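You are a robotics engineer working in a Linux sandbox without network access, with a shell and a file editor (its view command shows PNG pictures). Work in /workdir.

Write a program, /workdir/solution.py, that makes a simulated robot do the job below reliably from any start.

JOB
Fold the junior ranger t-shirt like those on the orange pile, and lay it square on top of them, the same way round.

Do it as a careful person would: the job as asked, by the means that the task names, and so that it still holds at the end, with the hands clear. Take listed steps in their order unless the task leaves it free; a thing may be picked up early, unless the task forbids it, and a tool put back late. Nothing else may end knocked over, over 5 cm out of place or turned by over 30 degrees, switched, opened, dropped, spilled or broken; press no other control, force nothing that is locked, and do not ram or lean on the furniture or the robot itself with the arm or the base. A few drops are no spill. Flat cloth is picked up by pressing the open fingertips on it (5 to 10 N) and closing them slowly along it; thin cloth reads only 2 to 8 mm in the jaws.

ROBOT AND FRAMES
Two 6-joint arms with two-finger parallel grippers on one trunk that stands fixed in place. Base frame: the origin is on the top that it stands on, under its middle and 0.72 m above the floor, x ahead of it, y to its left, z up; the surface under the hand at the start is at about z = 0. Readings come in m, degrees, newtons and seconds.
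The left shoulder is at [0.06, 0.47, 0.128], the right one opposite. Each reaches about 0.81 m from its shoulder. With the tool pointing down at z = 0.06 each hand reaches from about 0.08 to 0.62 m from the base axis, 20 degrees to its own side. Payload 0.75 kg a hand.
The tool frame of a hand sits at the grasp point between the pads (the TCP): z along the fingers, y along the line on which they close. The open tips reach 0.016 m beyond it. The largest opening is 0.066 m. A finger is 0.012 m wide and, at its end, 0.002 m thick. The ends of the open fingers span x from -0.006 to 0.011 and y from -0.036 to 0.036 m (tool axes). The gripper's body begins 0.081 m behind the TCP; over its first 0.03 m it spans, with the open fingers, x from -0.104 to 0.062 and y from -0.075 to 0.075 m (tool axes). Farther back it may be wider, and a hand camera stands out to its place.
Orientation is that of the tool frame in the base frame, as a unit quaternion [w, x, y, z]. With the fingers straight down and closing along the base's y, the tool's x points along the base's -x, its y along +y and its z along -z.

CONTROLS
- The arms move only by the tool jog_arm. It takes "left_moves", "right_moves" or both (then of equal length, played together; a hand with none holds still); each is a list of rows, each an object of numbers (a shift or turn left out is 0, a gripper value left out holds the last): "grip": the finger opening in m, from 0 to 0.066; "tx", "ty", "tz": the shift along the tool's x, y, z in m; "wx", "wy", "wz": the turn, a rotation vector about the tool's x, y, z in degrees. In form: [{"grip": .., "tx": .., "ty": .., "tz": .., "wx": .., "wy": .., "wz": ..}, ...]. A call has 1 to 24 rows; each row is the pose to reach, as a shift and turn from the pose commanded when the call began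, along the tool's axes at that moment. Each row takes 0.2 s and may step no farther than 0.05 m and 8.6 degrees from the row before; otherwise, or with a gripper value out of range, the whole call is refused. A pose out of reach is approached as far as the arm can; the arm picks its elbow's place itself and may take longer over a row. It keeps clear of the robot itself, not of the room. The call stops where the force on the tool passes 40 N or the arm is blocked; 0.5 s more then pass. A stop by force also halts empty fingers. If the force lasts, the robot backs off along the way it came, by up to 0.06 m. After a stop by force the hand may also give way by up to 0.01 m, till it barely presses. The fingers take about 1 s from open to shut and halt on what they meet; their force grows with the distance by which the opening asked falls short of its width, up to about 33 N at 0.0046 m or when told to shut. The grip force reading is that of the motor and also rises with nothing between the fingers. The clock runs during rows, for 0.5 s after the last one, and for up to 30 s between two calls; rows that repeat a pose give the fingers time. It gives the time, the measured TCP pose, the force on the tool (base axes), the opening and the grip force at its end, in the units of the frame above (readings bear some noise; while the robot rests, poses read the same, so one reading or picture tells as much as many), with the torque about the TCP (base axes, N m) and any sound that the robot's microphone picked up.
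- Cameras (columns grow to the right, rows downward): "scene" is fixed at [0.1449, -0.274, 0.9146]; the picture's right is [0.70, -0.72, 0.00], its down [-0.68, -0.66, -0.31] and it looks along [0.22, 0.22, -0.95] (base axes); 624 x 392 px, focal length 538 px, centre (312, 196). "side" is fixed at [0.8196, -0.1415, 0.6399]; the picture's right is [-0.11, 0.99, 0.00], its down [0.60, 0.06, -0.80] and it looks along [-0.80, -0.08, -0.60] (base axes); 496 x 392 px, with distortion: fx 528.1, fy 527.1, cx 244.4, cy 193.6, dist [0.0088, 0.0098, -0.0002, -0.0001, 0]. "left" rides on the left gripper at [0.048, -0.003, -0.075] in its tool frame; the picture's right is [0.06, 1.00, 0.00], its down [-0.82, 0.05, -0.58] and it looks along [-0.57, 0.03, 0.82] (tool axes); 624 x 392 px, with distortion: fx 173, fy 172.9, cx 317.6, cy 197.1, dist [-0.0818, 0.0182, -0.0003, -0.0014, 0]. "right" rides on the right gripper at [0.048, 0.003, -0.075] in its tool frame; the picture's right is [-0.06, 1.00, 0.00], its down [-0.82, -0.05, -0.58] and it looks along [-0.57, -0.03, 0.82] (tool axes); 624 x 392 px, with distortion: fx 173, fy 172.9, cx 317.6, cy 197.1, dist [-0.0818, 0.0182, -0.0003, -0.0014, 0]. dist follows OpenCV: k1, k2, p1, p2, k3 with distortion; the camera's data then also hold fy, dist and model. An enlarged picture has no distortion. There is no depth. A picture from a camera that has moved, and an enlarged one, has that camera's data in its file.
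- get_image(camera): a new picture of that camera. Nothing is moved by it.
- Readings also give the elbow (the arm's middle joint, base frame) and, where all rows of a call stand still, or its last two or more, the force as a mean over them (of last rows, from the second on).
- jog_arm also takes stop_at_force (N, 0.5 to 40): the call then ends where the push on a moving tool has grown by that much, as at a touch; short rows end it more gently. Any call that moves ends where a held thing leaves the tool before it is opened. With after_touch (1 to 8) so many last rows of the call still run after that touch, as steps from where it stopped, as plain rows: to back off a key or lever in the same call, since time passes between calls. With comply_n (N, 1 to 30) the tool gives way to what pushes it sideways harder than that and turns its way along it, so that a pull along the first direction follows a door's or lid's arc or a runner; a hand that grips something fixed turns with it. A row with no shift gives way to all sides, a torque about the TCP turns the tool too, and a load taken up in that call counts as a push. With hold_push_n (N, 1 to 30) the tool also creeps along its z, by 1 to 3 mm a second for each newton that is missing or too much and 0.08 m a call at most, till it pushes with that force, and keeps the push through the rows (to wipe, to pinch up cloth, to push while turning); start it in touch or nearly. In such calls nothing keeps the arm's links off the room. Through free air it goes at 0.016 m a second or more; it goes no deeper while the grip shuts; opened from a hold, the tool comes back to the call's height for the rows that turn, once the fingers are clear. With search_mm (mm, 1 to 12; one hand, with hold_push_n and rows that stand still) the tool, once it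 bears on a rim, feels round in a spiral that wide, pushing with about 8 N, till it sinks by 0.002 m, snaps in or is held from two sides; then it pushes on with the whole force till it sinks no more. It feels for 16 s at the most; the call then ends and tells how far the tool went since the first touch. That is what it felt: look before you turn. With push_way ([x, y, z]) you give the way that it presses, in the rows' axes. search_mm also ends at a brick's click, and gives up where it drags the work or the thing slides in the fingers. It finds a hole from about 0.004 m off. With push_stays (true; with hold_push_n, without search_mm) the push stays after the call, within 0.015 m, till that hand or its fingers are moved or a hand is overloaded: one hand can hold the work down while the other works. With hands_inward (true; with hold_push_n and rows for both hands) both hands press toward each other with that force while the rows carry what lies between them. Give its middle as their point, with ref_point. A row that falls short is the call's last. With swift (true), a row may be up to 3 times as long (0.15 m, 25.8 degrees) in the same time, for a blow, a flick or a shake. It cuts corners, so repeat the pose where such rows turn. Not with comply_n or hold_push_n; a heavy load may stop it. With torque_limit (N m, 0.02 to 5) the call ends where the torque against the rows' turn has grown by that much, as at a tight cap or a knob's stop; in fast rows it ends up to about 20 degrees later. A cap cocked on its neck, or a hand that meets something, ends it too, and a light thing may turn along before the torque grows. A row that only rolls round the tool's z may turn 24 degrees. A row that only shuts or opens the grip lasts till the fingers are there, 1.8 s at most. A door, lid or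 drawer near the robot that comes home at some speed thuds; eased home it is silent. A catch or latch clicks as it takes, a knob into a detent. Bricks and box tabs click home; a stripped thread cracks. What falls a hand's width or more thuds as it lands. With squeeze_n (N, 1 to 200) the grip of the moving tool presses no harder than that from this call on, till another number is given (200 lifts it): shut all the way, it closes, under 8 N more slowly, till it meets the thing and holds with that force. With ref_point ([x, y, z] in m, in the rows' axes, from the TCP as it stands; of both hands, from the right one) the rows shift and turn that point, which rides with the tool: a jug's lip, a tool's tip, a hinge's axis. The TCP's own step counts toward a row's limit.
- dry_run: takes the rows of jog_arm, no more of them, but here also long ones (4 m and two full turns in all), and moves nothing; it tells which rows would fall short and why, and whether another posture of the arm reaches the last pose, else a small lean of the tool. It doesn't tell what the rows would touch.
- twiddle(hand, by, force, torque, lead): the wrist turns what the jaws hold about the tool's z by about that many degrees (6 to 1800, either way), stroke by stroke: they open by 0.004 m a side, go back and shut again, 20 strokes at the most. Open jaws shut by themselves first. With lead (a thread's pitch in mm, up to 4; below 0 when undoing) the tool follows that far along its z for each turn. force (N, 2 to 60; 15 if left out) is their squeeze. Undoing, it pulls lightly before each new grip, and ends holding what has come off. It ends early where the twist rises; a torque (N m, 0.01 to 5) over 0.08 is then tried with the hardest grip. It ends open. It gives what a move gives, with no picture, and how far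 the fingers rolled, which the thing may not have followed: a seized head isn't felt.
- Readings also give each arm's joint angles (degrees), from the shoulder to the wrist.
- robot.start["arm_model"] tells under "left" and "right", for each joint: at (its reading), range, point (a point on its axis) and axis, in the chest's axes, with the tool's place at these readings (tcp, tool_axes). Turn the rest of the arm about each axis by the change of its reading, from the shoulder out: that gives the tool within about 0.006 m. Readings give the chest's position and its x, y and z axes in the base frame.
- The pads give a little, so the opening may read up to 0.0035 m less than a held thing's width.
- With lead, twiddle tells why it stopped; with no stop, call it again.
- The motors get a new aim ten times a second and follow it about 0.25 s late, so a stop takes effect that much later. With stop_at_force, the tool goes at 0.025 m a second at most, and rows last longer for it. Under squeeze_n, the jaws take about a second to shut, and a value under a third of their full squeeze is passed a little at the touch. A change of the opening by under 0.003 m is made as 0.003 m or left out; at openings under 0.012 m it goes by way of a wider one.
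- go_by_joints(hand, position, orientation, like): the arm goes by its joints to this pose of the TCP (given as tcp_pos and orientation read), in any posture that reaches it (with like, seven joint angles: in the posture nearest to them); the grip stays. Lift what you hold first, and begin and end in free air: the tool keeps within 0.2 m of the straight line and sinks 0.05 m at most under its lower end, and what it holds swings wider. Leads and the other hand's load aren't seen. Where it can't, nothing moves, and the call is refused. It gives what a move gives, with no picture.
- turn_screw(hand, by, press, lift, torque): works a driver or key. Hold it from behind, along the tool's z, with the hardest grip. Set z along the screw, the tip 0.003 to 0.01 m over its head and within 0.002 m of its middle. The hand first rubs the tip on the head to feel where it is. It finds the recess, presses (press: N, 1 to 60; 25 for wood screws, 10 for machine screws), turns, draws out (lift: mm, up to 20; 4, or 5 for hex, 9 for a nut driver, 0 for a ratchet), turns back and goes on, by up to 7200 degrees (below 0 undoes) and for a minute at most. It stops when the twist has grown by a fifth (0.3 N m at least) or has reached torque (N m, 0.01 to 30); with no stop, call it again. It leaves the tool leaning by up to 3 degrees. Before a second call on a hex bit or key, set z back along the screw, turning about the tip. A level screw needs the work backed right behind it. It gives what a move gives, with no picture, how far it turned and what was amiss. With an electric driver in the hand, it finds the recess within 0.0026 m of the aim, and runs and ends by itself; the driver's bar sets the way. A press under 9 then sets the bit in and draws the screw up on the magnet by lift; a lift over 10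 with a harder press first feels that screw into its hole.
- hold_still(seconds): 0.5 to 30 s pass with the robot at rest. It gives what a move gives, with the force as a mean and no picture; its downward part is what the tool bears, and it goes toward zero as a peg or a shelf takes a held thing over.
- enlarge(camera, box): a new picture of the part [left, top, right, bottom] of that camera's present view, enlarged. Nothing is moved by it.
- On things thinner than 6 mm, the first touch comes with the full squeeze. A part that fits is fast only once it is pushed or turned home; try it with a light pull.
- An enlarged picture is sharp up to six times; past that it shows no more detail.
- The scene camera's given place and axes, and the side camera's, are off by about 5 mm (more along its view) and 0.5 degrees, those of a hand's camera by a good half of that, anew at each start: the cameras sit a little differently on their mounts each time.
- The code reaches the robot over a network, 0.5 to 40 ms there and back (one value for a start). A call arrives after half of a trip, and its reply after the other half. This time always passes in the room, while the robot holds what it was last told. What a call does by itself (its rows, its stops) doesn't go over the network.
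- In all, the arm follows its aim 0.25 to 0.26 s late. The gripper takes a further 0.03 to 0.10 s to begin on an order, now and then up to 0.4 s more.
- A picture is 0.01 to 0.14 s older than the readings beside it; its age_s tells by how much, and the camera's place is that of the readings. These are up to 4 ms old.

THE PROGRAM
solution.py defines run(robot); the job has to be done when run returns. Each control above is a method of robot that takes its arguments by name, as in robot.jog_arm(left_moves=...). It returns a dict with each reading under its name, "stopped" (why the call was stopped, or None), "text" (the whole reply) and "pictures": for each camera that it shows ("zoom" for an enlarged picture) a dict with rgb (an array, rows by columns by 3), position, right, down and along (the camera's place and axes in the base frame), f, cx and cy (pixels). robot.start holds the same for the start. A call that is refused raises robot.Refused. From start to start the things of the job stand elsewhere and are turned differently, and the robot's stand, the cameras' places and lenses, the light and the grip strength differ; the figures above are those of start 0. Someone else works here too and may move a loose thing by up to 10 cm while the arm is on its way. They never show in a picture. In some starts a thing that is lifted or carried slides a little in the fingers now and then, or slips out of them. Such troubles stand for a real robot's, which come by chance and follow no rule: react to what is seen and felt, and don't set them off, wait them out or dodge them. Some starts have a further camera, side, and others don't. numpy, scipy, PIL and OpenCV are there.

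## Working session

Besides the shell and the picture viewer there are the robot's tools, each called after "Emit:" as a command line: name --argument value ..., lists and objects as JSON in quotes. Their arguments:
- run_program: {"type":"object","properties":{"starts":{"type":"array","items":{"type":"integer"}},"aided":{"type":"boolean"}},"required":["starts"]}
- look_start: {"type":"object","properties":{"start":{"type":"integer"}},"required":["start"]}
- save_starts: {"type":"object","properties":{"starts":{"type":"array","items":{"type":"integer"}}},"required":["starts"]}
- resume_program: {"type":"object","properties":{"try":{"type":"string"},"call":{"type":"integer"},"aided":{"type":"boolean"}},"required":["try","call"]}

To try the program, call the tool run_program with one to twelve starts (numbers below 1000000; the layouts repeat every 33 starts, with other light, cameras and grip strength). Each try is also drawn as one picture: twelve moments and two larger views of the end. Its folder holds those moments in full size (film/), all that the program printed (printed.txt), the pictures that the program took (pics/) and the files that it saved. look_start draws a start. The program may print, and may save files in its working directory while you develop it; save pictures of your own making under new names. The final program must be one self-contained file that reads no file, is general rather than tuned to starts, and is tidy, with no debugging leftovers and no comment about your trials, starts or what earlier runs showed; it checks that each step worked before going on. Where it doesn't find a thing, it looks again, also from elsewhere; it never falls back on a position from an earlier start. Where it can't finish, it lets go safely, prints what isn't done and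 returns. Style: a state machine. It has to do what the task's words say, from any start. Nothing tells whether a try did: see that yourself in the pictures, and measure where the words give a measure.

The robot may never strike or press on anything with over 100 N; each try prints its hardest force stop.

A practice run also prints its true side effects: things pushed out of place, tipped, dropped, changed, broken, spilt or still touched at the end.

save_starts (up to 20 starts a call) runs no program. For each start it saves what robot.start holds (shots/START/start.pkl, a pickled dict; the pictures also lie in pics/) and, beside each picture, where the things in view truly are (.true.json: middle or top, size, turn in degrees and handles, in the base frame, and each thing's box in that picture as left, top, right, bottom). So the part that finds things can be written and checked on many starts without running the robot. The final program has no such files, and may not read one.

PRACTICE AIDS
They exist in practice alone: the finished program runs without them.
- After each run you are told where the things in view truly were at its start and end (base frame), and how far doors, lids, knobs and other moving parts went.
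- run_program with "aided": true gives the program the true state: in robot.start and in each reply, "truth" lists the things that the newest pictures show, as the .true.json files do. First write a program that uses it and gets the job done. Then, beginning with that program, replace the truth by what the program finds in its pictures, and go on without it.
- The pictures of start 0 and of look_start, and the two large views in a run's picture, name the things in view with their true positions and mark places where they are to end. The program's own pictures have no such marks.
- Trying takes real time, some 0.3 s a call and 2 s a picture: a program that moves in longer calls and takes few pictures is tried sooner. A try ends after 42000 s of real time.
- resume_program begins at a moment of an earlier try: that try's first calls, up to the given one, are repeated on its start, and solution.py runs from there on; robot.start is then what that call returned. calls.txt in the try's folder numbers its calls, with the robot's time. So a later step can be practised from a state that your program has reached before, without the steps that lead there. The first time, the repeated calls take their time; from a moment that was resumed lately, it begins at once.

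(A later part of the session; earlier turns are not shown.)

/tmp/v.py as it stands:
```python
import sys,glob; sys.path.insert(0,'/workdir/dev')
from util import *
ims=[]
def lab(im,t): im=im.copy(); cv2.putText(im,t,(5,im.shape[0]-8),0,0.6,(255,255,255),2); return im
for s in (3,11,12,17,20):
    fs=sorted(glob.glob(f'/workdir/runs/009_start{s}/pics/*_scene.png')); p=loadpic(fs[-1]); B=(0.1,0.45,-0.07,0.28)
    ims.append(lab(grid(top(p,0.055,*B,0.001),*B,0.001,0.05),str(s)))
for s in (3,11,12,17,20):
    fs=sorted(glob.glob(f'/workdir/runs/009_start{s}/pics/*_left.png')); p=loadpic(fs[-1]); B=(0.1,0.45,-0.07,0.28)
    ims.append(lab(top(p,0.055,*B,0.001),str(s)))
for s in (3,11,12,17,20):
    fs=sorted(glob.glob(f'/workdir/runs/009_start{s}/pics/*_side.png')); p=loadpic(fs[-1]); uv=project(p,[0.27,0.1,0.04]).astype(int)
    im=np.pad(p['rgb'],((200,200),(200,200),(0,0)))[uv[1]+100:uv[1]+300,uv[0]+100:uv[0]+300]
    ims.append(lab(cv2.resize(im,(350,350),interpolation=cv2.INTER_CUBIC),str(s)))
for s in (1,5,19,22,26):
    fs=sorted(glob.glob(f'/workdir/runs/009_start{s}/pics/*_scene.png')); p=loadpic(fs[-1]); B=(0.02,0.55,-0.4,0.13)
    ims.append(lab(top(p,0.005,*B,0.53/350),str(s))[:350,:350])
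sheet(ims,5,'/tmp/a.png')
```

View /tmp/a.png

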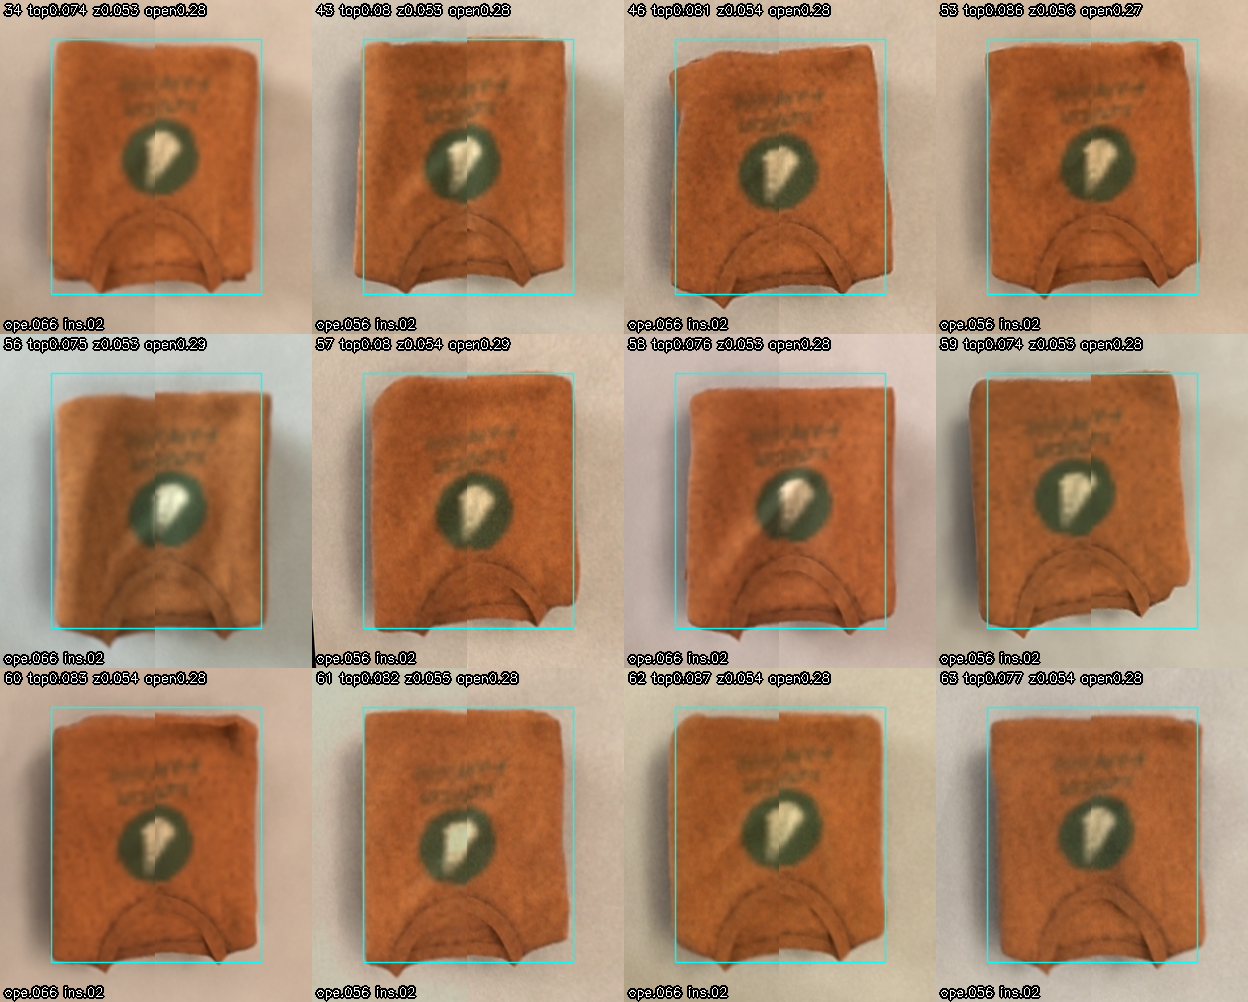

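```bash
cd /workdir/dev && ls && wc -l main.py v.py h.py && cat main.py
```

```text
e1.py
e2.py
e3.py
e4.py
e5.py
e6.py
ex.py
ex2.py
ex3.py
fake.py
field.npy
h.py
ids.py
kin0.py
lib0.py
lib1.py
main.py
main_012.py
main_014.py
mk.sh
outline.npy
res.py
res2.py
res3.py
rv.py
show.py
sides.py
stage.py
t1.py
t2.py
t3.py
t4.py
t5.py
t6.py
t7.py
t8.py
t9.py
util.py
v.py
v10.py
vis0.py
w1.py
w10.py
w11.py
w2.py
w3.py
w4.py
w5.py
w6.py
w7.py
w8.py
w9.py
x1.py
  894 main.py
   36 v.py
   70 h.py
 1000 total
"""Fold the flat T-shirt like those on the pile and lay it square on top of them.

Both hands lift the shirt by its middle and lay it down halved, collar on top.
The left hand slides the pile to where both hands reach it. The halved shirt is
lifted by one side crease and lowered on the pile along a U, which tucks both
sides under. Then the pile is slid back to its place.

Lengths are in metres and angles in degrees, in the base frame.
"""
from collections import Counter
from dataclasses import dataclass, replace

import cv2
import numpy as np
from scipy.optimize import least_squares
from scipy.spatial import cKDTree
from scipy.spatial.transform import Rotation

HANDS = ("left", "right")
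UP = np.array([0.0, 0.0, 1.0])
WIDE_OPEN = 0.066
TIP = 0.016                 # fingertips beyond the TCP
BITE = 0.008                # pinched cloth beyond the TCP
PRESS = 9                   # newtons on the cloth during a pinch

# Left half of a T-shirt's outline, as (distance from the collar's tips, distance
# from the middle line). It is stretched to fit what the pictures show.
PATTERN = np.array([(0.016, 0.0), (0.013, 0.025), (0.0, 0.054), (0.048, 0.160), (0.105, 0.257),
                    (0.201, 0.204), (0.185, 0.166), (0.448, 0.166)])
# The same once it has hung from its middle, which tucks the ends of its sleeves under.
TUCKED = np.r_[PATTERN[:4], [(0.07, 0.2), (0.15, 0.212), (0.185, 0.19), (0.19, 0.166)], PATTERN[-1:]]
LAYER = 0.004               # thickness of the flat shirt
FOLDED = 0.021              # thickness of a folded one

# Where the halved shirt's crease and the pile are put, so that both hands reach them.
CREASE_SPOT, CREASE_HEADING = np.array([0.275, -0.04, 0.0]), 88.0
WORK_SPOT, WORK_HEADING = np.array([0.265, 0.115, 0.0]), 12.0
LANE = 0.205                # y at which the left hand fits behind the pile
NEAR = 0.018                # a pile this close to its goal is left there
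PARKED = {"left": np.array([0.30, 0.50, 0.30]), "right": np.array([0.33, -0.52, 0.22])}

T = dict(extra=0.009, crease=0.001, opening=0.056, over=0.032, low=0.157, end=0.016, lean=45, far=0.001, dz=0.012, ds=0.012, de=0.003, pat=0.004, arc=0.0, tension=0.002, inset=0.022, skew=0.004, hf=0.011, hb=0.007, slant=15, wait=0, first=(-0.08, 0.33), second=(0.02, 0.245), transit=0.035,
         pats=((0.075, 0.062), (0.015, 0.064), (-0.05, 0.064), (-0.05, -0.062), (0.015, -0.062), (0.075, -0.062)))


class Trouble(Exception):
    """A step has failed; the text says how."""


# ---------------------------------------------------------------- geometry

def turn(vector):
    return Rotation.from_rotvec(vector).as_matrix()


def way(degrees):
    return np.array([np.cos(np.radians(degrees)), np.sin(np.radians(degrees)), 0.0])


def heading_of(vector):
    return np.degrees(np.arctan2(vector[1], vector[0]))


def wrap(degrees):
    return (degrees + 180) % 360 - 180


def flat(point):
    return np.array([point[0], point[1], 0.0])


def tool_axes(yaw, pitch=0.0, roll=0.0):
    """Fingers down with the camera looking along yaw; tips swung ahead by pitch, left by roll."""
    swing = Rotation.from_euler("yxz", [-pitch, roll, yaw], degrees=True).as_matrix()
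    return swing @ np.diag([-1.0, 1.0, -1.0])


# ---------------------------------------------------------------- arms

class Arm:
    """Kinematics of one arm, its last readings and the pose it was last told to take."""

    def __init__(self, start, hand):
        model, chest = start["arm_model"][hand], np.array(start["chest position"])
        self.hand = hand
        self.used = [i for i, axis in enumerate(model["axis"]) if np.linalg.norm(axis) > 0.5]
        self.home, self.limits, self.pivots, self.axes = (
            np.array(model[key], float)[self.used] for key in ("at", "range", "point", "axis"))
        self.pivots += chest
        self.axes /= np.linalg.norm(self.axes, axis=1)[:, None]
        self.limits[2, 0] = max(self.limits[2, 0], 14)      # the elbow stays bent
        self.home_tcp = np.array(model["tcp"]) + chest
        self.home_axes = Rotation.from_matrix(np.array(model["tool_axes"]).T).as_matrix()
        chain = [*self.pivots[[1, 2, 4]], self.home_tcp]
        self.links = np.linalg.norm(np.diff(chain, axis=0), axis=1)
        self.offsets = np.zeros(6)      # true joint angles minus their readings, in radians
        self.drop = 0.0                 # how much lower the hand is than reckoned, found by touch
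        self.read(start)
        self.told = self.read_pose

    def read(self, reply):
        w, x, y, z = reply[self.hand + "_orientation"]
        self.read_pose = (np.array(reply[self.hand + "_tcp_pos"], float),
                          Rotation.from_quat([x, y, z, w]).as_matrix())
        self.joints = np.array(reply[self.hand + "_joint angles"], float)[self.used]
        self.width = reply[self.hand + "_width"]

    def forward(self, joints):
        """Position, axes and Jacobian of the tool."""
        spin, shift, axes, pivots = np.eye(3), np.zeros(3), [], []
        steps = turn(self.axes * np.radians(joints - self.home)[:, None])
        for axis, pivot, step in zip(self.axes, self.pivots, steps):
            axes.append(spin @ axis)
            pivots.append(spin @ pivot + shift)
            shift, spin = shift + spin @ (pivot - step @ pivot), spin @ step
        tcp, axes = spin @ self.home_tcp + shift, np.array(axes)
        return tcp, spin @ self.home_axes, np.r_[np.cross(axes, tcp - pivots).T, axes.T]

    def inverse(self, position, axes, joints):
        for _ in range(40):
            tcp, now, jacobian = self.forward(joints)
            miss = np.r_[position - tcp, Rotation.from_matrix(axes @ now.T).as_rotvec()]
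            if np.abs(miss).max() < 3e-4:
                break
            step = np.degrees(jacobian.T @ np.linalg.solve(jacobian @ jacobian.T + 1e-4 * np.eye(6), miss))
            joints = np.clip(joints + step * 15 / max(np.abs(step).max(), 15), *self.limits.T)
        return joints

    def corrected(self, pose, joints=None, sign=1):
        """The true pose that belongs to a read one or, with sign -1, the other way round."""
        error = sign * (self.forward(self.joints if joints is None else joints)[2] @ self.offsets)
        return pose[0] + error[:3] - sign * self.drop * UP, turn(error[3:]) @ pose[1]

    def point(self, beyond):
        """Where the point that far beyond the TCP truly is."""
        position, axes = self.corrected(self.read_pose)
        return position + beyond * axes[:, 2]

    def trim(self, directions=np.eye(3), share=1.0):
        """Along these directions, count the next move from where the hand has got to."""
        position, axes = self.told
        directions = np.atleast_2d(directions)
        self.told = position + share * directions.T @ directions @ (self.read_pose[0] - position), axes

    def strain(self, wrist, fingers):
        """How far beyond comfortable reach these wrist places and finger directions are."""
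        upper, fore = self.links[:2]
        span = wrist - self.pivots[1]
        length, level = np.linalg.norm(span, axis=-1), np.linalg.norm(span[..., :2], axis=-1)
        chord = np.clip(length, 0.1, upper + fore)
        rise = np.arctan2(span[..., 2], level) - np.arccos(
            np.clip((fore ** 2 + chord ** 2 - upper ** 2) / (2 * fore * chord), -1, 1))
        outward = np.sum(span[..., :2] * fingers[..., :2], axis=-1) / level
        bend = np.degrees(np.arccos(np.clip(np.cos(rise) * outward + np.sin(rise) * fingers[..., 2], -1, 1)))
        excess = (length - (upper + fore - 0.018), 0.17 - level, 0.003 * (bend - 116), 0.003 * (20 - bend),
                  0.11 - np.linalg.norm(wrist[..., :2], axis=-1))
        return np.maximum(excess, 0).sum(axis=0)

    def reach(self, point, yaw, pitch=0.0, roll=0.0, beyond=0.0, level=False):
        """The pose that puts a point beyond the TCP there, leaning no more than reach demands.

        With level, both fingertips stay at one height.
        """
        pitches, rolls = np.meshgrid(pitch + np.arange(-50, 51.0), [roll] if level else roll + np.arange(-80, 81.0))
        a, b = np.radians(pitches)[..., None], np.radians(rolls)[..., None]
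        fingers = np.sin(a) * way(yaw) + np.cos(a) * (np.sin(b) * way(yaw + 90) - np.cos(b) * UP)
        strain = self.strain(point - (self.links[2] + beyond) * fingers, fingers)
        best = np.argmin(1e6 * strain + 3 * (pitches - pitch) ** 2 + (rolls - roll) ** 2)
        axes = tool_axes(yaw, pitches.flat[best], rolls.flat[best])
        return point - beyond * axes[:, 2], axes


class Hands:
    """Moves of one or both hands through true poses in the base frame."""

    def __init__(self, robot):
        self.robot = robot
        self.arms = {hand: Arm(robot.start, hand) for hand in HANDS}
        self.left, self.right = self.arms.values()

    def play(self, tracks, **options):
        """Send rows of (pose, grip); a pose of None stands still."""
        for first in range(0, len(next(iter(tracks.values()))), 24):
            moves, ends = {}, {}
            for hand, track in tracks.items():
                arm = self.arms[hand]
                joints, (origin, frame), rows = arm.joints, arm.told, []
                for pose, grip in track[first:first + 24]:
                    if pose is not None:
                        joints = arm.inverse(*pose, joints)
                    position, axes = ends[hand] = arm.told if pose is None else arm.corrected(pose, joints, -1)
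                    values = np.r_[frame.T @ (position - origin),
                                   Rotation.from_matrix(frame.T @ axes).as_rotvec(degrees=True)]
                    rows.append(dict(zip(("tx", "ty", "tz", "wx", "wy", "wz"), values.tolist())))
                    if grip is not None:
                        rows[-1]["grip"] = float(grip)
                moves[hand + "_moves"] = rows
            reply = self.robot.jog_arm(**moves, **options)
            for arm in self.arms.values():
                arm.read(reply)
            short = any(np.linalg.norm(self.arms[hand].read_pose[0] - end[0]) > 0.065 for hand, end in ends.items())
            for hand, end in ends.items():
                self.arms[hand].told = self.arms[hand].read_pose if reply["stopped"] or short else end
            if reply["stopped"] or short:
                raise Trouble(reply["stopped"] or "a hand fell short of its goal")

    def move(self, step=0.045, grip=None, **routes):
        """Take each named hand straight through its list of poses, in time with the other."""
        tracks = {hand: [] for hand in routes}
        last = {hand: self.arms[hand].corrected(self.arms[hand].told) for hand in routes}
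        for poses in zip(*routes.values()):
            legs = {hand: (position - last[hand][0], Rotation.from_matrix(last[hand][1].T @ axes).as_rotvec())
                    for hand, (position, axes) in zip(routes, poses)}
            count = 1 + int(max(max(np.linalg.norm(shift) / step, np.degrees(np.linalg.norm(spin)) / 7.5)
                                for shift, spin in legs.values()))
            for hand, (shift, spin) in legs.items():
                tracks[hand] += [((last[hand][0] + part * shift, last[hand][1] @ turn(part * spin)), grip)
                                 for part in np.arange(1, count + 1) / count]
            last = dict(zip(routes, poses))
        self.play(tracks)

    def shifted(self, hand, up=0.0, back=0.0):
        """The hand's pose, raised and drawn back along its fingers."""
        position, axes = self.arms[hand].corrected(self.arms[hand].told)
        return position + up * UP - back * axes[:, 2], axes

    def press(self, hands, force, rows):
        """Creep along the fingers till their tips rest on something."""
        arms = [self.arms[hand] for hand in hands]
        for _ in range(10):
            before = [arm.read_pose[0][2] for arm in arms]
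            self.play({hand: [(None, None)] * rows for hand in hands}, hold_push_n=force)
            for arm in arms:
                arm.trim(arm.told[1][:, 2])
            if all(height - arm.read_pose[0][2] < 0.0006 * rows for height, arm in zip(before, arms)):
                return
        raise Trouble("the fingertips touched nothing")

    def rise(self, hands, height):
        """Lift the hands off what they have pressed on."""
        self.move(step=0.025, **{hand: [self.shifted(hand, up=height)] for hand in hands})
        for hand in hands:
            self.arms[hand].trim(self.arms[hand].told[1][:, 2])

    def pinch(self, spots, opening, thickness):
        """Press the open fingertips on the cloth, shut them and lift a little.

        spots gives each hand a place and its tool's axes. Returns where each hand took hold.
        """
        self.move(step=0.03, grip=opening, **{
            hand: [(spot + (thickness + 0.015) * UP - 0.04 * axes[:, 2], axes),
                   (spot + thickness * UP - 0.024 * axes[:, 2], axes)] for hand, (spot, axes) in spots.items()})
        self.play({hand: [(None, None)] * 7 for hand in HANDS}, hold_push_n=PRESS)
        self.press(HANDS, PRESS, 3)
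        for arm in self.arms.values():
            arm.drop = np.clip(arm.drop + arm.point(TIP)[2] - thickness / 2, -0.012, 0.012)
        self.play({hand: [(None, opening / 2), (None, 0.0)] for hand in HANDS}, hold_push_n=PRESS)
        holds = [flat(arm.point(BITE)) for arm in self.arms.values()]
        self.rise(HANDS, 0.045)
        return holds

    def let_go(self, leans):
        """Open a little, draw the fingers out of the cloth and rise, with these (yaw, pitch, roll)."""
        self.play({hand: [(None, 0.03)] for hand in HANDS})
        routes = {}
        for hand, (yaw, pitch, roll) in leans.items():
            clear = self.shifted(hand, back=0.03)[0]
            routes[hand] = [self.arms[hand].reach(clear, yaw, pitch, roll),
                            self.arms[hand].reach(clear + 0.08 * UP, yaw, pitch, 0.6 * roll)]
        self.move(step=0.025, **routes)


# ---------------------------------------------------------------- pictures

def label_pixels(rgb):
    """+1 for orange cloth with its print, -1 for the bare table, 0 for what is dark, like the robot."""
    soft = cv2.GaussianBlur(rgb.astype(np.float32), (0, 0), 0.7)
    red, blue = soft[..., 0], soft[..., 2]
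    warmth = (red - blue) / (red + blue + 30)
    lit = np.clip(warmth[rgb.max(axis=2) > 50] * 255, 0, 255).astype(np.uint8)
    level = cv2.threshold(np.r_[lit, np.uint8(0)], 0, 255, cv2.THRESH_OTSU)[0] / 255
    cloth = (warmth > np.clip(level, 0.24, 0.42)).astype(np.uint8)
< truncated lines 341-677 >
...     swing = np.clip(swing, -np.degrees(10 * distance), np.degrees(10 * distance))
        gyration = (pile.length ** 2 + pile.width ** 2) / 12
        offset = np.clip(-gyration * np.radians(swing) / distance, 0.045 - wide / 2, wide / 2 - 0.045)
        centre, heading = pile.centre, wrap(pile.heading + side)
        backwards = abs(wrap(heading + swing / 2 + 45)) > 90     # keeps the wrist away from its stops

        def hand(gap, height):
            tips = centre - (deep / 2 + gap) * way(heading) + offset * way(heading + 90) + height * UP
            outward = way(heading + 90) * np.sign(way(heading + 90) @ (tips - self.left.pivots[0]))
            tips = next((tips + shift * outward for shift in np.arange(0, 0.04, 0.004)
                         if self.from_foot(tips + shift * outward) > 0.205), tips + 0.04 * outward)
            yaw, pitch = (heading - 180, -T['slant']) if backwards else (heading, T['slant'])
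            return self.left.reach(tips, yaw, pitch, beyond=TIP, level=True)

        height = (T["hb"] if backwards else T["hf"]) + raised   # lower tips jam on the table, higher ones part the pile
        self.hands.move(grip=WIDE_OPEN, left=[hand(0.04, pile.thickness + 0.07)])
        self.hands.move(step=0.025, left=[hand(0.04, 0.016), hand(0.028, height + 0.002)])
        legs, count = [[hand(0.018, height)]], int(distance / 0.012) + 1
        for index in range(count):
            centre = centre + distance / count * way(heading + swing / count / 2)
            heading += swing / count
            legs += [[]] if index % 4 == 0 else []
            legs[-1].append(hand(0.009, height))
        for leg in legs:
            self.left.trim(UP, 0.7)
            self.hands.move(step=0.015, left=leg)
        self.pile = replace(pile, centre=centre, heading=wrap(heading - side))
        self.hands.move(step=0.03, left=[hand(0.038, 0.016), hand(0.04, pile.thickness + 0.09)])

    def next_push(self, centre, heading):
        """The (side, distance, swing) of the next push toward this place, or None once it is there."""
        pile = self.pile
        swing = wrap(heading - pile.heading)

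        def split(lengthwise):
            ways = np.c_[way(lengthwise), way(pile.heading + swing / 2 + 90)]
            return np.linalg.solve(ways[:2], (centre - pile.centre)[:2])

        along, across = split(pile.heading)
        steer = swing if abs(across) < NEAR else 0
        if along < -NEAR:       # toward the robot, but not up against the left arm's foot
            steps = np.arange(0, -along, 0.002)[:, None]
            clear = (self.from_foot(pile.at(-steps, 0)) > 0.26) & (self.from_foot(pile.at(-steps, 0.12)) > 0.2)
            room = 0.002 * np.cumprod(clear).sum()
            if room > NEAR:
                return 180, room, steer
            across = split(heading)[1]
        elif along > NEAR:      # away from it: the hand has to fit between the trunk and that foot
            wrist = pile.at(-pile.length / 2 - 0.17, 0)
            if abs(wrist[1] - LANE) < 0.06 or wrist[0] > 0.2:
                return 0, along, steer
            if along > 1.6 * NEAR:
                shift = LANE - pile.centre[1]
                return 90 * np.sign(shift), max(abs(shift), NEAR), wrap(-pile.heading)
        if abs(across) > NEAR or abs(swing) > 9:
            return 90 if across > 0 else -90, max(abs(across), NEAR), swing
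        return None

    def slide_pile(self, centre, heading):
        """Push the pile to this place, looking after each push. Tells whether it got there."""
        raised = 0.0
        for _ in range(8):
            push = self.next_push(centre, heading)
            if push is None:
                break
            try:
                self.push_pile(*push, raised)
            except Trouble:
                raised = 0.003
                self.hands.move(step=0.025, left=[self.hands.shifted("left", back=0.13)])
            self.check_pile()
        return np.linalg.norm(centre - self.pile.centre) < 0.04 and abs(wrap(heading - self.pile.heading)) < 15

    # ---- states

    def survey(self):
        """Find the flat shirt, and use it to calibrate the cameras and the arms."""
        self.park()
        scene, = self.look("scene")
        rough = self.find("flat shirt", Garment(cut_pattern(), LAYER), [scene], stretch=0.03)
        views = []
        for spots in (((0.05, 0.19, 0.14, -102), (-0.06, -0.17, 0.14, 48)),
                      ((0.175, 0.105, 0.09, -175), (-0.145, 0.05, 0.09, 0))):
            self.hands.move(**{hand: [self.hands.arms[hand].reach(rough.at(along, left) + up * UP, rough.heading + yaw)]
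                               for hand, (along, left, up, yaw) in zip(HANDS, spots)})
            views += self.look(*HANDS)
        self.hands.move(**{hand: [self.hands.shifted(hand, up=0.06)] for hand in HANDS})
        errors = calibrate(scene, views, rough)
        if errors is None:
            return self.survey
        self.errors, self.left.offsets, self.right.offsets = errors, errors[6:12], errors[18:24]
        self.shirt = self.find("flat shirt", rough, [scene] + views, stretch=0.03)
        return self.measure_pile

    def measure_pile(self):
        """Find the pile, which way its collars point, their size and how many there are."""
        self.park()
        scene, left = self.look("scene", "left")
        self.pile = self.find("pile", Garment(cut_pattern(0.222, 0.172), 2 * FOLDED), [scene, left], self.shirt, 0.1)
        yaw = self.across_pile()
        axes = tool_axes(yaw)
        self.hands.move(left=[(self.pile.centre + height * UP, axes) for height in (0.2, 0.13)])
        self.hands.press(["left"], 5, 14)
        count = round(self.left.point(TIP)[2] / FOLDED)
        self.hands.rise(["left"], 0.06)
        if count < 1:
            return self.measure_pile
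        views = sum((self.look_down(self.pile.centre + shift * way(yaw), yaw) for shift in (-0.03, 0.03)), [])
        self.pile = self.find("pile", Garment(self.pile.shape, count * FOLDED), views + [scene], self.shirt, 0.1)
        return self.take_middle

    def take_middle(self):
        """Pinch the shirt near both sides, as far from its collar as the folded ones are long."""
        def spots():
            along, out = self.pile.length + T["extra"] - self.shirt.length / 2, self.shirt.width / 2 - 0.021
            return {hand: (self.shirt.at(along, sign * out), tool_axes(self.shirt.heading - sign * 90))
                    for hand, sign in zip(HANDS, (1, -1))}

        self.hands.move(**{hand: [(spot + 0.14 * UP, axes)] for hand, (spot, axes) in spots().items()})
        seen = locate(self.look("left", "right", "scene"), self.errors, self.shirt, self.pile)
        if seen is None or apart(seen, self.shirt) > (0.015, 0):
            return self.survey
        self.shirt = seen
        self.holds = self.hands.pinch(spots(), 0.04 + 0.004 * (self.visits["take_middle"] - 1), LAYER)
        if not self.holding():
            self.put_back()
            return self.take_middle
        return self.halve

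    def halve(self):
        """Let both halves hang from the hands, then draw them down flat with the collar's half on top."""
        middle, span = sum(self.holds) / 2, np.linalg.norm(self.holds[0] - self.holds[1]) + 0.002
        length, heading = self.pile.length + T["extra"], self.shirt.heading

        def grips(point, height, yaw, lean):
            return [arm.reach(point + sign * span / 2 * way(yaw + 90) + height * UP, yaw - sign * 90,
                              roll=-sign * lean, beyond=BITE) for arm, sign in ((self.left, 1), (self.right, -1))]

        def laying(short, height, lean):
            return grips(CREASE_SPOT - short * way(CREASE_HEADING), height, CREASE_HEADING, lean)

        hang = length + 0.045
        self.carry(0.03, [grips(middle, height, heading, 0) for height in (hang / 2, hang)])
        above = CREASE_SPOT - (length + 0.015) * way(CREASE_HEADING)
        self.carry(0.035, [grips(middle + part * (above - middle), hang - 0.015 * part,
                                 heading + part * wrap(CREASE_HEADING - heading), 15 * part)
                           for part in (0.25, 0.5, 0.75, 1)])
        self.carry(0.025, [laying(length - 0.025, length - 0.025, 20), laying(0.12, 0.115, 35)])
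        self.left.trim()
        self.right.trim()
        self.carry(0.018, [laying(0.05, 0.05, 35), laying(0, 0.022, 35)])
        self.hands.let_go({"left": (CREASE_HEADING - 90, 0, -35), "right": (CREASE_HEADING + 90, 0, 35)})
        stretch = np.array([self.shirt.length, self.shirt.width / 2]) / PATTERN[-1]
        self.shirt = Garment(cut_pattern(length / stretch[0], half=TUCKED) * stretch, 2.5 * LAYER,
                             CREASE_SPOT - length / 2 * way(CREASE_HEADING), CREASE_HEADING)
        self.park()
        self.shirt = self.find("halved shirt", self.shirt, self.look("scene", "left", "right"), self.pile,
                               (0.03, 0.003))
        return self.fetch_pile

    def fetch_pile(self):
        self.check_pile()
        self.home = self.home or self.pile
        if not self.slide_pile(WORK_SPOT, WORK_HEADING):
            raise Trouble("the pile could not be brought within reach of both hands")
        return self.take_side

    def take_side(self):
        """Pinch both layers at the ends of the line where the right side is to fold under."""
        def spots(height):
            left = -self.pile.width / 2 - T["crease"]
            return {"left": (self.shirt.at(self.shirt.length / 2 - T["inset"], left - T["skew"]) + height * UP, -12),
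                    "right": (self.shirt.at(self.shirt.length / 2 - 0.185, left) + height * UP, 15)}

        def pose(hand, spot, pitch):
            return self.hands.arms[hand].reach(spot, self.shirt.heading, pitch, level=True)

        self.park()
        scene = self.look("scene")
        self.pile = self.find("pile", self.pile, scene + self.look_down(self.pile.centre, self.across_pile()), self.shirt)
        self.shirt = self.find("halved shirt", self.shirt, scene, self.pile)
        self.hands.move(left=[self.left.reach(self.shirt.at(0.16, -0.09) + 0.22 * UP, self.shirt.heading - 90)])
        self.hands.move(**{hand: [pose(hand, spot - np.sign(pitch) * 0.04 * way(self.shirt.heading), pitch)]
                           for hand, (spot, pitch) in spots(0.13).items()})
        seen = locate(self.look("left", "right", "scene"), self.errors, self.shirt, self.pile)
        if seen is None or apart(seen, self.shirt) > (0.015, 0):
            return self.take_side
        self.holds = self.hands.pinch({hand: (flat(spot), pose(hand, spot, pitch)[1])
                                       for hand, (spot, pitch) in spots(0.06).items()}, T["opening"], 2 * LAYER)
        if not self.holding(0.004):
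            self.put_back()
            return self.take_side
        return self.stack

    def stack(self):
        """Hang the halved shirt from its side crease and lower it on the pile along a U.

        On the way to the left its hanging side is laid down; on the way back the
        middle comes over that, and the short side trails in underneath.
        """
        pile, shirt, hold = self.pile, self.shirt, self.holds[0]
        span = np.linalg.norm(hold - self.holds[1]) + T["tension"]
        inset = (shirt.at(shirt.length / 2, 0) - hold) @ way(shirt.heading)
        edge = pile.width / 2

        def grips(point, height, yaw, lean, ds=0.0, dz=0.0):
            point = point + height * UP
            return (self.left.reach(point + ds * way(yaw + 90) + dz * UP, yaw, -12, lean, beyond=BITE),
                    self.right.reach(point - span * way(yaw), yaw, 15, lean, beyond=BITE))

        def laying(left, height, lean, k=0, de=0):
            return grips(pile.at(pile.length / 2 + T["far"] - inset, left), pile.thickness + height, pile.heading, lean, k * T["ds"] + de, k * T["dz"])

        hang = pile.thickness + 0.365
        lifted = hold + 0.07 * way(shirt.heading + 90) + 0.04 * way(shirt.heading)
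        self.carry(0.035, [grips(hold + part * (lifted - hold), height, shirt.heading, 0)
                           for part, height in ((0.5, 0.15), (0.9, 0.28), (1, hang - 0.01))])
        self.look("left")
        above = pile.at(pile.length / 2 - inset, -edge - 0.015)
        self.carry(T["transit"], [grips(lifted + part * (above - lifted), hang,
                                 shirt.heading + part * wrap(pile.heading - shirt.heading), 0)
                           for part in (0.25, 0.5, 0.75, 1)])
        if T["wait"]:
            self.hands.play({hand: [(None, None)] * T["wait"] for hand in HANDS})
        self.look("left", "scene")
        low = T["low"]
        self.carry(0.025, [laying(*T['first'], 0), laying(*T['second'], 5, 0.5)])
        self.left.trim(UP)
        self.right.trim(UP)
        self.carry(0.025, [laying(edge + T["over"], low, 10, 1)])
        self.look("left", "right", "scene")
        self.carry(0.022, [laying(0.065, 0.145 + T["arc"], 20, 0.7), laying(0.03, 0.125 + T["arc"], 30, 0.3), laying(-0.003, 0.093 + T["arc"] / 2, T["lean"])])
        self.left.trim()
        self.right.trim()
        end = -edge + T["end"]
        self.carry(0.015, [laying(end + 0.036, 0.055, T["lean"]), laying(end + 0.015, 0.04, T["lean"], 0, T["de"]), laying(end, 0.03, 45, 0, T["de"])])
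        self.hands.let_go({"left": (pile.heading, -12, 35), "right": (pile.heading, 15, 35)})
        self.shirt, self.stacked, self.before = None, True, pile
        return self.inspect

    def inspect(self):
        self.hands.move(right=[self.right.reach(PARKED["right"], 60)])
        self.pile = replace(self.pile, thickness=self.pile.thickness + FOLDED)
        views = sum((self.look_down(self.pile.at(0, left), self.across_pile(), 0.35) for left in (-0.04, 0.04)), [])
        self.pile = self.find("pile", self.pile, views, stretch=0.05)
        return self.return_pile if self.visits["tidy"] else self.tidy

    def tidy(self):
        self.pile = self.before
        top = self.pile.thickness
        for along, left in T["pats"]:
            spot = self.pile.at(along, left)
            above, down = (self.left.reach(spot + (top + height) * UP, self.across_pile(), beyond=TIP) for height in (0.075, T["pat"]))
            self.hands.move(grip=0.04, left=[above])
            self.hands.move(step=0.02, left=[down, down, above])
        return self.inspect

    def return_pile(self):
        if not self.slide_pile(self.home.centre, self.home.heading):
            self.faults.append("the pile is not back in its place")
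        return self.finish

    def finish(self):
        self.park()

    def run(self):
        state = self.survey
        while state is not None:
            self.visits[state.__name__] += 1
            if self.visits[state.__name__] > 4:
                raise Trouble(f"{state.__name__} failed again and again")
            state = state()


def run(robot):
    Job(robot).run()
```

```bash
cd /workdir/dev && cat v.py; cat mk.sh; cat h.py; cat ids.py; cat res3.py
```

```text
SNAP=(); STOP=('tidy','return_pile')
VAR={k:dict(opening=.066 if k%2 else .056,inset=.02) for k in range(33)}
def drag(x,h): return [(-0.125,0.30,0,0),(-0.06,0.235,5,0.3),(0.03,0.19,10,0.6),(x,h,20,1)]
LOW=[(-0.14,0.29,0,0),(-0.08,0.21,5,0.3),(0.02,0.15,10,0.6),(0.16,0.125,22,1),(0.11,0.145,20,1)]
LAYS=[dict(path=drag(0.135,0.157),ten=.012,pl=0,ds=.028,dz=.012,da=-.025),dict(path=drag(0.142,0.157),ten=.012,pl=0,ds=.024,dz=0,da=-.012),
      dict(path=drag(0.145,0.16),ten=.012,pl=0,ds=.012,dz=-.005,da=-.005),dict(path=drag(0.138,0.157),ten=.012,pl=0,ds=.026,dz=.006,da=-.018)]
def stack(s):
    _S['state']='stack'
    pile,shirt,hold=s.pile,s.shirt,s.holds[0]; span=np.linalg.norm(hold-s.holds[1]); edge=pile.width/2
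    inset=(shirt.at(shirt.length/2,0)-hold)@way(shirt.heading); K=dict(ten=.008,pl=0,ds=0,dz=0,da=0)
    def grips(point,height,yaw,lean,ds=0.,dz=0.,w=1):
        P=point+height*UP; ten=w*K['ten']+(1-w)*.008
        return (s.left.reach(P+ten/2*way(yaw)+ds*way(yaw+90)+dz*UP,yaw,-12+w*K['pl'],lean,beyond=BITE),s.right.reach(P-(span+ten/2)*way(yaw),yaw,15,lean,beyond=BITE))
    def laying(left,height,lean,k=0,de=0,w=1):
        return grips(pile.at(pile.length/2+T['far']-inset+k*K['da'],left),pile.thickness+height,pile.heading,lean,k*K['ds']+de,k*K['dz'],w)
    hang=pile.thickness+0.365
    lifted=hold+0.07*way(shirt.heading+90)+0.04*way(shirt.heading)
    s.carry(0.035,[grips(hold+p*(lifted-hold),h,shirt.heading,0) for p,h in ((0.5,0.15),(0.9,0.28),(1,hang-0.01))])
    above=pile.at(pile.length/2-inset,-edge-0.015)
    s.carry(0.035,[grips(lifted+p*(above-lifted),hang,shirt.heading+p*wrap(pile.heading-shirt.heading),0) for p in (0.25,0.5,0.75,1)])
    for n,K in enumerate(LAYS):
        path=K['path']
        s.carry(0.03,[laying(path[0][0]-0.015,0.365,0)]*3)
        s.look('left')
        s.carry(0.025,[laying(*p) for p in path[:2]])
        s.left.trim(UP); s.right.trim(UP)
        s.carry(0.025,[laying(*p) for p in path[2:]])
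        s.carry(0.022,[laying(0.065,0.145,20,0.7),laying(0.03,0.125,30,0.3),laying(-0.003,0.093,45)])
        s.left.trim(); s.right.trim(); end=-edge+T['end']
        s.carry(0.015,[laying(end+0.036,0.055,45,w=.7),laying(end+0.015,0.04,45,0,T['de'],w=.3),laying(end,0.03,45,0,T['de'],w=0)])
        s.look('scene')
        if n<len(LAYS)-1: s.carry(0.035,[laying(-0.03,0.10,30),laying(0.0,0.2,10),laying(-0.03,0.365,0)])
    s.hands.let_go({"left":(pile.heading,-12,35),"right":(pile.heading,15,35)})
    s.shirt,s.stacked,s.before=None,True,pile
    return s.inspect
Job.stack=stack
#!/bin/bash
cd /workdir; cat "$@" > solution.py; python3 -m py_compile solution.py && date


import time, pickle, traceback
_t0=time.time(); _S={'state':'','n':0}; _rec={'views':[],'loc':[],'truth':[]}
np.set_printoptions(suppress=True, precision=3, linewidth=170)
def _log(*x): open('log.txt','a').write(' '.join(map(str,x))+'\n')
class _Spy:
    def __init__(s,r): s.r=r; s.start=r.start; s.Refused=r.Refused; s.pic=None; s.last=r.start
    def _t(s,rep):
        if rep.get('truth'): _rec['truth'].append((_S['state'],rep.get('clock'),rep['truth']))
    def jog_arm(s,**k): s.last=s.r.jog_arm(**k); return s.last
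    def get_image(s,camera):
        rep=s.r.get_image(camera=camera); s.pic=rep['pictures'][camera]; s._t(rep); _S['truth']=rep.get('truth'); return rep
_vi=View.__init__
def _vinit(s,hands,camera):
    _vi(s,hands,camera); d={k:v for k,v in s.__dict__.items() if k in('camera','position','axes','lens','distortion','tcp','jacobian')}
    d['rgb']=hands.robot.pic.get('rgb'); d['state']=_S['state']; d['truth']=_S.get('truth'); s.id=len(_rec['views']); _rec['views'].append(d)
View.__init__=_vinit
_loc=locate
def _g(g): return 'None' if g is None else f'c{g.centre[:2]} h{g.heading:.1f} L{g.length:.3f} W{g.width:.3f} t{g.thickness:.3f} sup{g.support:.2f} sh{g.sharpness:.2f}'
def locate(views,errors,garment,other=None,stretch=0.003):
    t=time.process_time(); g=_loc(views,errors,garment,other,stretch)
    tr=[(x['centre'][:2],x.get('yaw')) for x in (_rec['views'][views[-1].id]['truth'] or []) if ('size' in x)==(garment.thickness>0.015)]
    _log('  LOC',[v.id for v in views],_g(g),f'{time.process_time()-t:.1f}s',tr[:2])
    _rec['loc'].append(dict(state=_S['state'],ids=[v.id for v in views],errors=errors.copy(),garment=dict(garment.__dict__),other=other and dict(other.__dict__),stretch=stretch,found=g and dict(g.__dict__))); return g
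_play=Hands.play
def _p(s,tracks,**k):
    try: _play(s,tracks,**k)
    finally:
        r=s.robot.last; o=f'[{time.time()-_t0:4.0f} {r["clock"]:.0f}] {_S["state"][:9]} {r.get("stopped") or ""}'
        for h in tracks:
            a=s.arms[h]; p=a.point(0); goal=tracks[h][-1][0]; e='' if goal is None else np.round((p-goal[0])*1000).astype(int)
            o+=f' | {h[0]} {p} e{e} F{np.round(r.get(h+"_force",0)).astype(int)} w{a.width*1000:.1f} d{a.drop*1000:.0f}'
        _log(o)
        odd=[l for l in r.get('text','').split('\n') if 'short' in l or 'body' in l or 'sound' in l]
        if odd: _log('   ODD',odd)
    if _S['state'] in SNAP:
        try: s.robot.r.get_image(camera='side')
        except Exception: pass
Hands.play=_p
def _wrap(name):
    f=getattr(Job,name)
    def g(s):
        _S['state']=name; _S['job']=s; _log('STATE',name)
        if name in STOP: return None
        return f(s)
    g.__name__=name; setattr(Job,name,g)
for _n in [n for n in ('survey','measure_pile','take_middle','halve','fetch_pile','take_side','stack','inspect','tidy','return_pile','finish') if hasattr(Job,n)]: _wrap(_n)
_ret=Job.return_pile
def _profile(s):
    if not s.visits['profile']:
        s.visits['profile']=1; _S['state']='profile'; p=s.pile
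        try:
            for along,left,yaw,pitch in ():
                y=p.heading+yaw; P=p.at(along,left)
                s.hands.move(left=[s.left.reach(P+0.16*UP,y,pitch)]); s.hands.move(left=[s.left.reach(P+0.05*UP,y,pitch)]); s.look('left'); s.hands.move(left=[s.left.reach(P+0.18*UP,y,pitch)])
        except Trouble as e: _log('profile',e)
    return _ret(s)
_profile.__name__='return_pile'; Job.return_pile=_profile
_pp=Job.push_pile
def _push(s,*a): _log('  PUSH',np.array(a)); _pp(s,*a); _log('  expect',_g(s.pile))
Job.push_pile=_push
_run=run
def run(robot):
    S=which(robot); globals().get('T',{}).update(VAR.get(S,{})); _log(S,VAR.get(S))
    try: _run(_Spy(robot))
    except Exception as e:
        print('FAIL',_S['state'],repr(e)[:150]); _log(traceback.format_exc())
    for v in _rec['views']: v['rgb']=None if v['rgb'] is None else cv2.imencode('.png',v['rgb'])[1]
    _rec['var']=VAR.get(S); pickle.dump(_rec,open('rec.pkl','wb'))
IDS={0: [0.3501, 0.0391, 0.2045, 0.428, -0.3989, 0.248], 1: [0.3525, 0.0232, 0.2077, 0.304, -0.3475, 0.2853], 2: [0.288, 0.0071, 0.2045, 0.3759, -0.3594, 0.2831], 3: [0.35, 0.0441, 0.2046, 0.3118, -0.2789, 0.3012], 4: [0.3486, 0.0506, 0.2044, 0.3264, -0.3729, 0.3033], 5: [0.2879, 0.0092, 0.2049, 0.3741, -0.4206, 0.247], 6: [0.288, 0.0097, 0.2048, 0.2739, -0.2239, 0.3162], 7: [0.3496, 0.0426, 0.2046, 0.3284, -0.2583, 0.2665], 8: [0.3501, 0.0415, 0.2044, 0.3002, -0.2913, 0.3014], 9: [0.2887, 0.0049, 0.2044, 0.3, -0.2915, 0.2699], 10: [0.2875, 0.0146, 0.205, 0.3217, -0.3052, 0.3108], 11: [0.3523, 0.0244, 0.2042, 0.3526, -0.3325, 0.2668], 12: [0.2882, 0.001, 0.2049, 0.2791, -0.2163, 0.3192], 13: [0.2883, 0.012, 0.205, 0.2785, -0.2177, 0.3157], 14: [0.2879, 0.0006, 0.2043, 0.2693, -0.2299, 0.3341], 15: [0.3513, 0.0278, 0.2043, 0.3264, -0.3729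, 0.2897], 16: [0.3495, 0.0456, 0.2045, 0.346, -0.3906, 0.24], 17: [0.3505, 0.0351, 0.2044, 0.355, -0.4018, 0.3011], 18: [0.2875, 0.0131, 0.2044, 0.3457, -0.3621, 0.2519], 19: [0.2878, 0.007, 0.2046, 0.4157, -0.3369, 0.2446], 20: [0.3506, 0.0363, 0.2044, 0.3066, -0.3188, 0.2441], 21: [0.2887, 0.001, 0.2047, 0.3301, -0.2565, 0.2866], 22: [0.2873, 0.012, 0.2045, 0.371, -0.3776, 0.3047], 23: [0.3486, 0.0483, 0.205, 0.3238, -0.3586, 0.2795], 24: [0.3511, 0.0332, 0.2044, 0.3103, -0.2811, 0.3323], 25: [0.2879, 0.0109, 0.2044, 0.3724, -0.4205, 0.2472], 26: [0.3508, 0.0319, 0.2041, 0.4205, -0.3745, 0.2577], 27: [0.3496, 0.0416, 0.2044, 0.3208, -0.2681, 0.2914], 28: [0.2883, -0.0081, 0.2044, 0.3393, -0.3217, 0.3102], 29: [0.2882, -0.0146, 0.2045, 0.3008, -0.2905, 0.2685], 30: [0.3487, 0.0476, 0.2047, 0.353, -0.3175, 0.3016], 31: [0.2879, 0.0054, 0.2044, 0.3531, -0.305, 0.2333], 32: [0.3521, 0.0211, 0.2044, 0.3145, -0.334, 0.2616]}
def which(robot):
    P=[t for t in robot.start.get("truth") or [] if "size" in t]
    if P:
        c=max(P,key=lambda t:t["centre"][2])["centre"]
        return min(PILE,key=lambda s:np.hypot(PILE[s][0]-c[0],PILE[s][1]-c[1]))
    v=np.r_[robot.start["left_tcp_pos"],robot.start["right_tcp_pos"]]
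    return min(IDS,key=lambda s:np.linalg.norm(v-IDS[s]))
PILE={0: (0.32, 0.262, 23.0), 1: (0.283, 0.332, 22.0), 2: (0.348, 0.357, -11.0), 3: (0.28, 0.242, -12.0), 4: (0.335, 0.336, 10.0), 5: (0.327, 0.264, 27.0), 6: (0.347, 0.326, -10.0), 7: (0.349, 0.336, -4.0), 8: (0.36, 0.339, -11.0), 9: (0.361, 0.287, 20.0), 10: (0.271, 0.313, 21.0), 11: (0.285, 0.318, -13.0), 12: (0.335, 0.38, 2.0), 13: (0.358, 0.368, 3.0), 14: (0.271, 0.258, -10.0), 15: (0.29, 0.304, -19.0), 16: (0.338, 0.371, -19.0), 17: (0.286, 0.334, 9.0), 18: (0.371, 0.34, 5.0), 19: (0.343, 0.284, 21.0), 20: (0.306, 0.282, 15.0), 21: (0.38, 0.366, 6.0), 22: (0.318, 0.295, 14.0), 23: (0.291, 0.358, -9.0), 24: (0.36, 0.348, -22.0), 25: (0.309, 0.281, 11.0), 26: (0.31, 0.275, 22.0), 27: (0.297, 0.356, -6.0), 28: (0.24, 0.3, -12.0), 29: (0.383, 0.362, 1.0), 30: (0.251, 0.279, -26.0), 31: (0.336, 0.246, 27.0), 32: (0.323, 0.246, 23.0)}
"""final top view of each try; RUN [starts]; K=index of the inspect pair"""
from rv import *
import os
run=sys.argv[1]; ims=[]; K=int(os.environ.get('K',-1))
if os.path.exists('/tmp/a.png'): os.remove('/tmp/a.png')
for s in list(map(int,sys.argv[2:])) or starts(run):
    try: R=rec(run,s)
    except Exception: continue
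    after=[d for d in R['views'] if d['state']=='inspect']
    if len(after)<2: continue
    e=R['loc'][-1]['errors']; k=list(range(0,len(after)-1,2))[K]
    T=after[k+1]['truth'] or after[k]['truth']; sh=[t for t in T if 'size' not in t]; P=sorted([t for t in T if 'size' in t],key=lambda t:-t['centre'][2])
    n=[i for i,d in enumerate(R['views']) if d is after[k]][0]
    P=[t for t in P if t['centre'][2]>.025] or next((q for q in ([t for t in d['truth'] or [] if 'size' in t and t['centre'][2]>.025] for d in R['views'][:n][::-1]) if q),None)
    if not P: continue
    h=P[0]['yaw']-90; g=M.Garment(M.cut_pattern(.229,.189),.042,M.flat(P[0]['centre']),h)
    B=np.c_[M.way(h),M.way(h+90)]; f=lambda p:np.round((np.array(p)-P[0]['centre'])@B*1000).astype(int)
    (a,to),(b,_)=(rect(view(d),e,g,0.042+0.016,0.15,0.14,0.0009) for d in after[k:k+2])
    im=b.copy(); im[:,155:]=a[:,155:]; box(im,to,0.229,0.189,(0,255,255))
    o=f'{s}'; var=' '.join(f'{k[:3]}{str(v).replace("0.",".")}' for k,v in (R['var'] or {}).items())
    if sh:
        o+=f' top{sh[0]["top_z"]} z{sh[0]["centre"][2]} open{sh[0]["lies_open"]}'; print(' '.join(' '.join(map(str,(o,f'c{f(sh[0]["centre"])} n{f(sh[0]["neck"])}',*(f(c) for c in sh[0]['corners']),var))).split()))
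    text(im,o,14); text(im,var); ims.append(im)
sheet(ims,4 if len(ims)>6 else 3,'/tmp/a.png')
```

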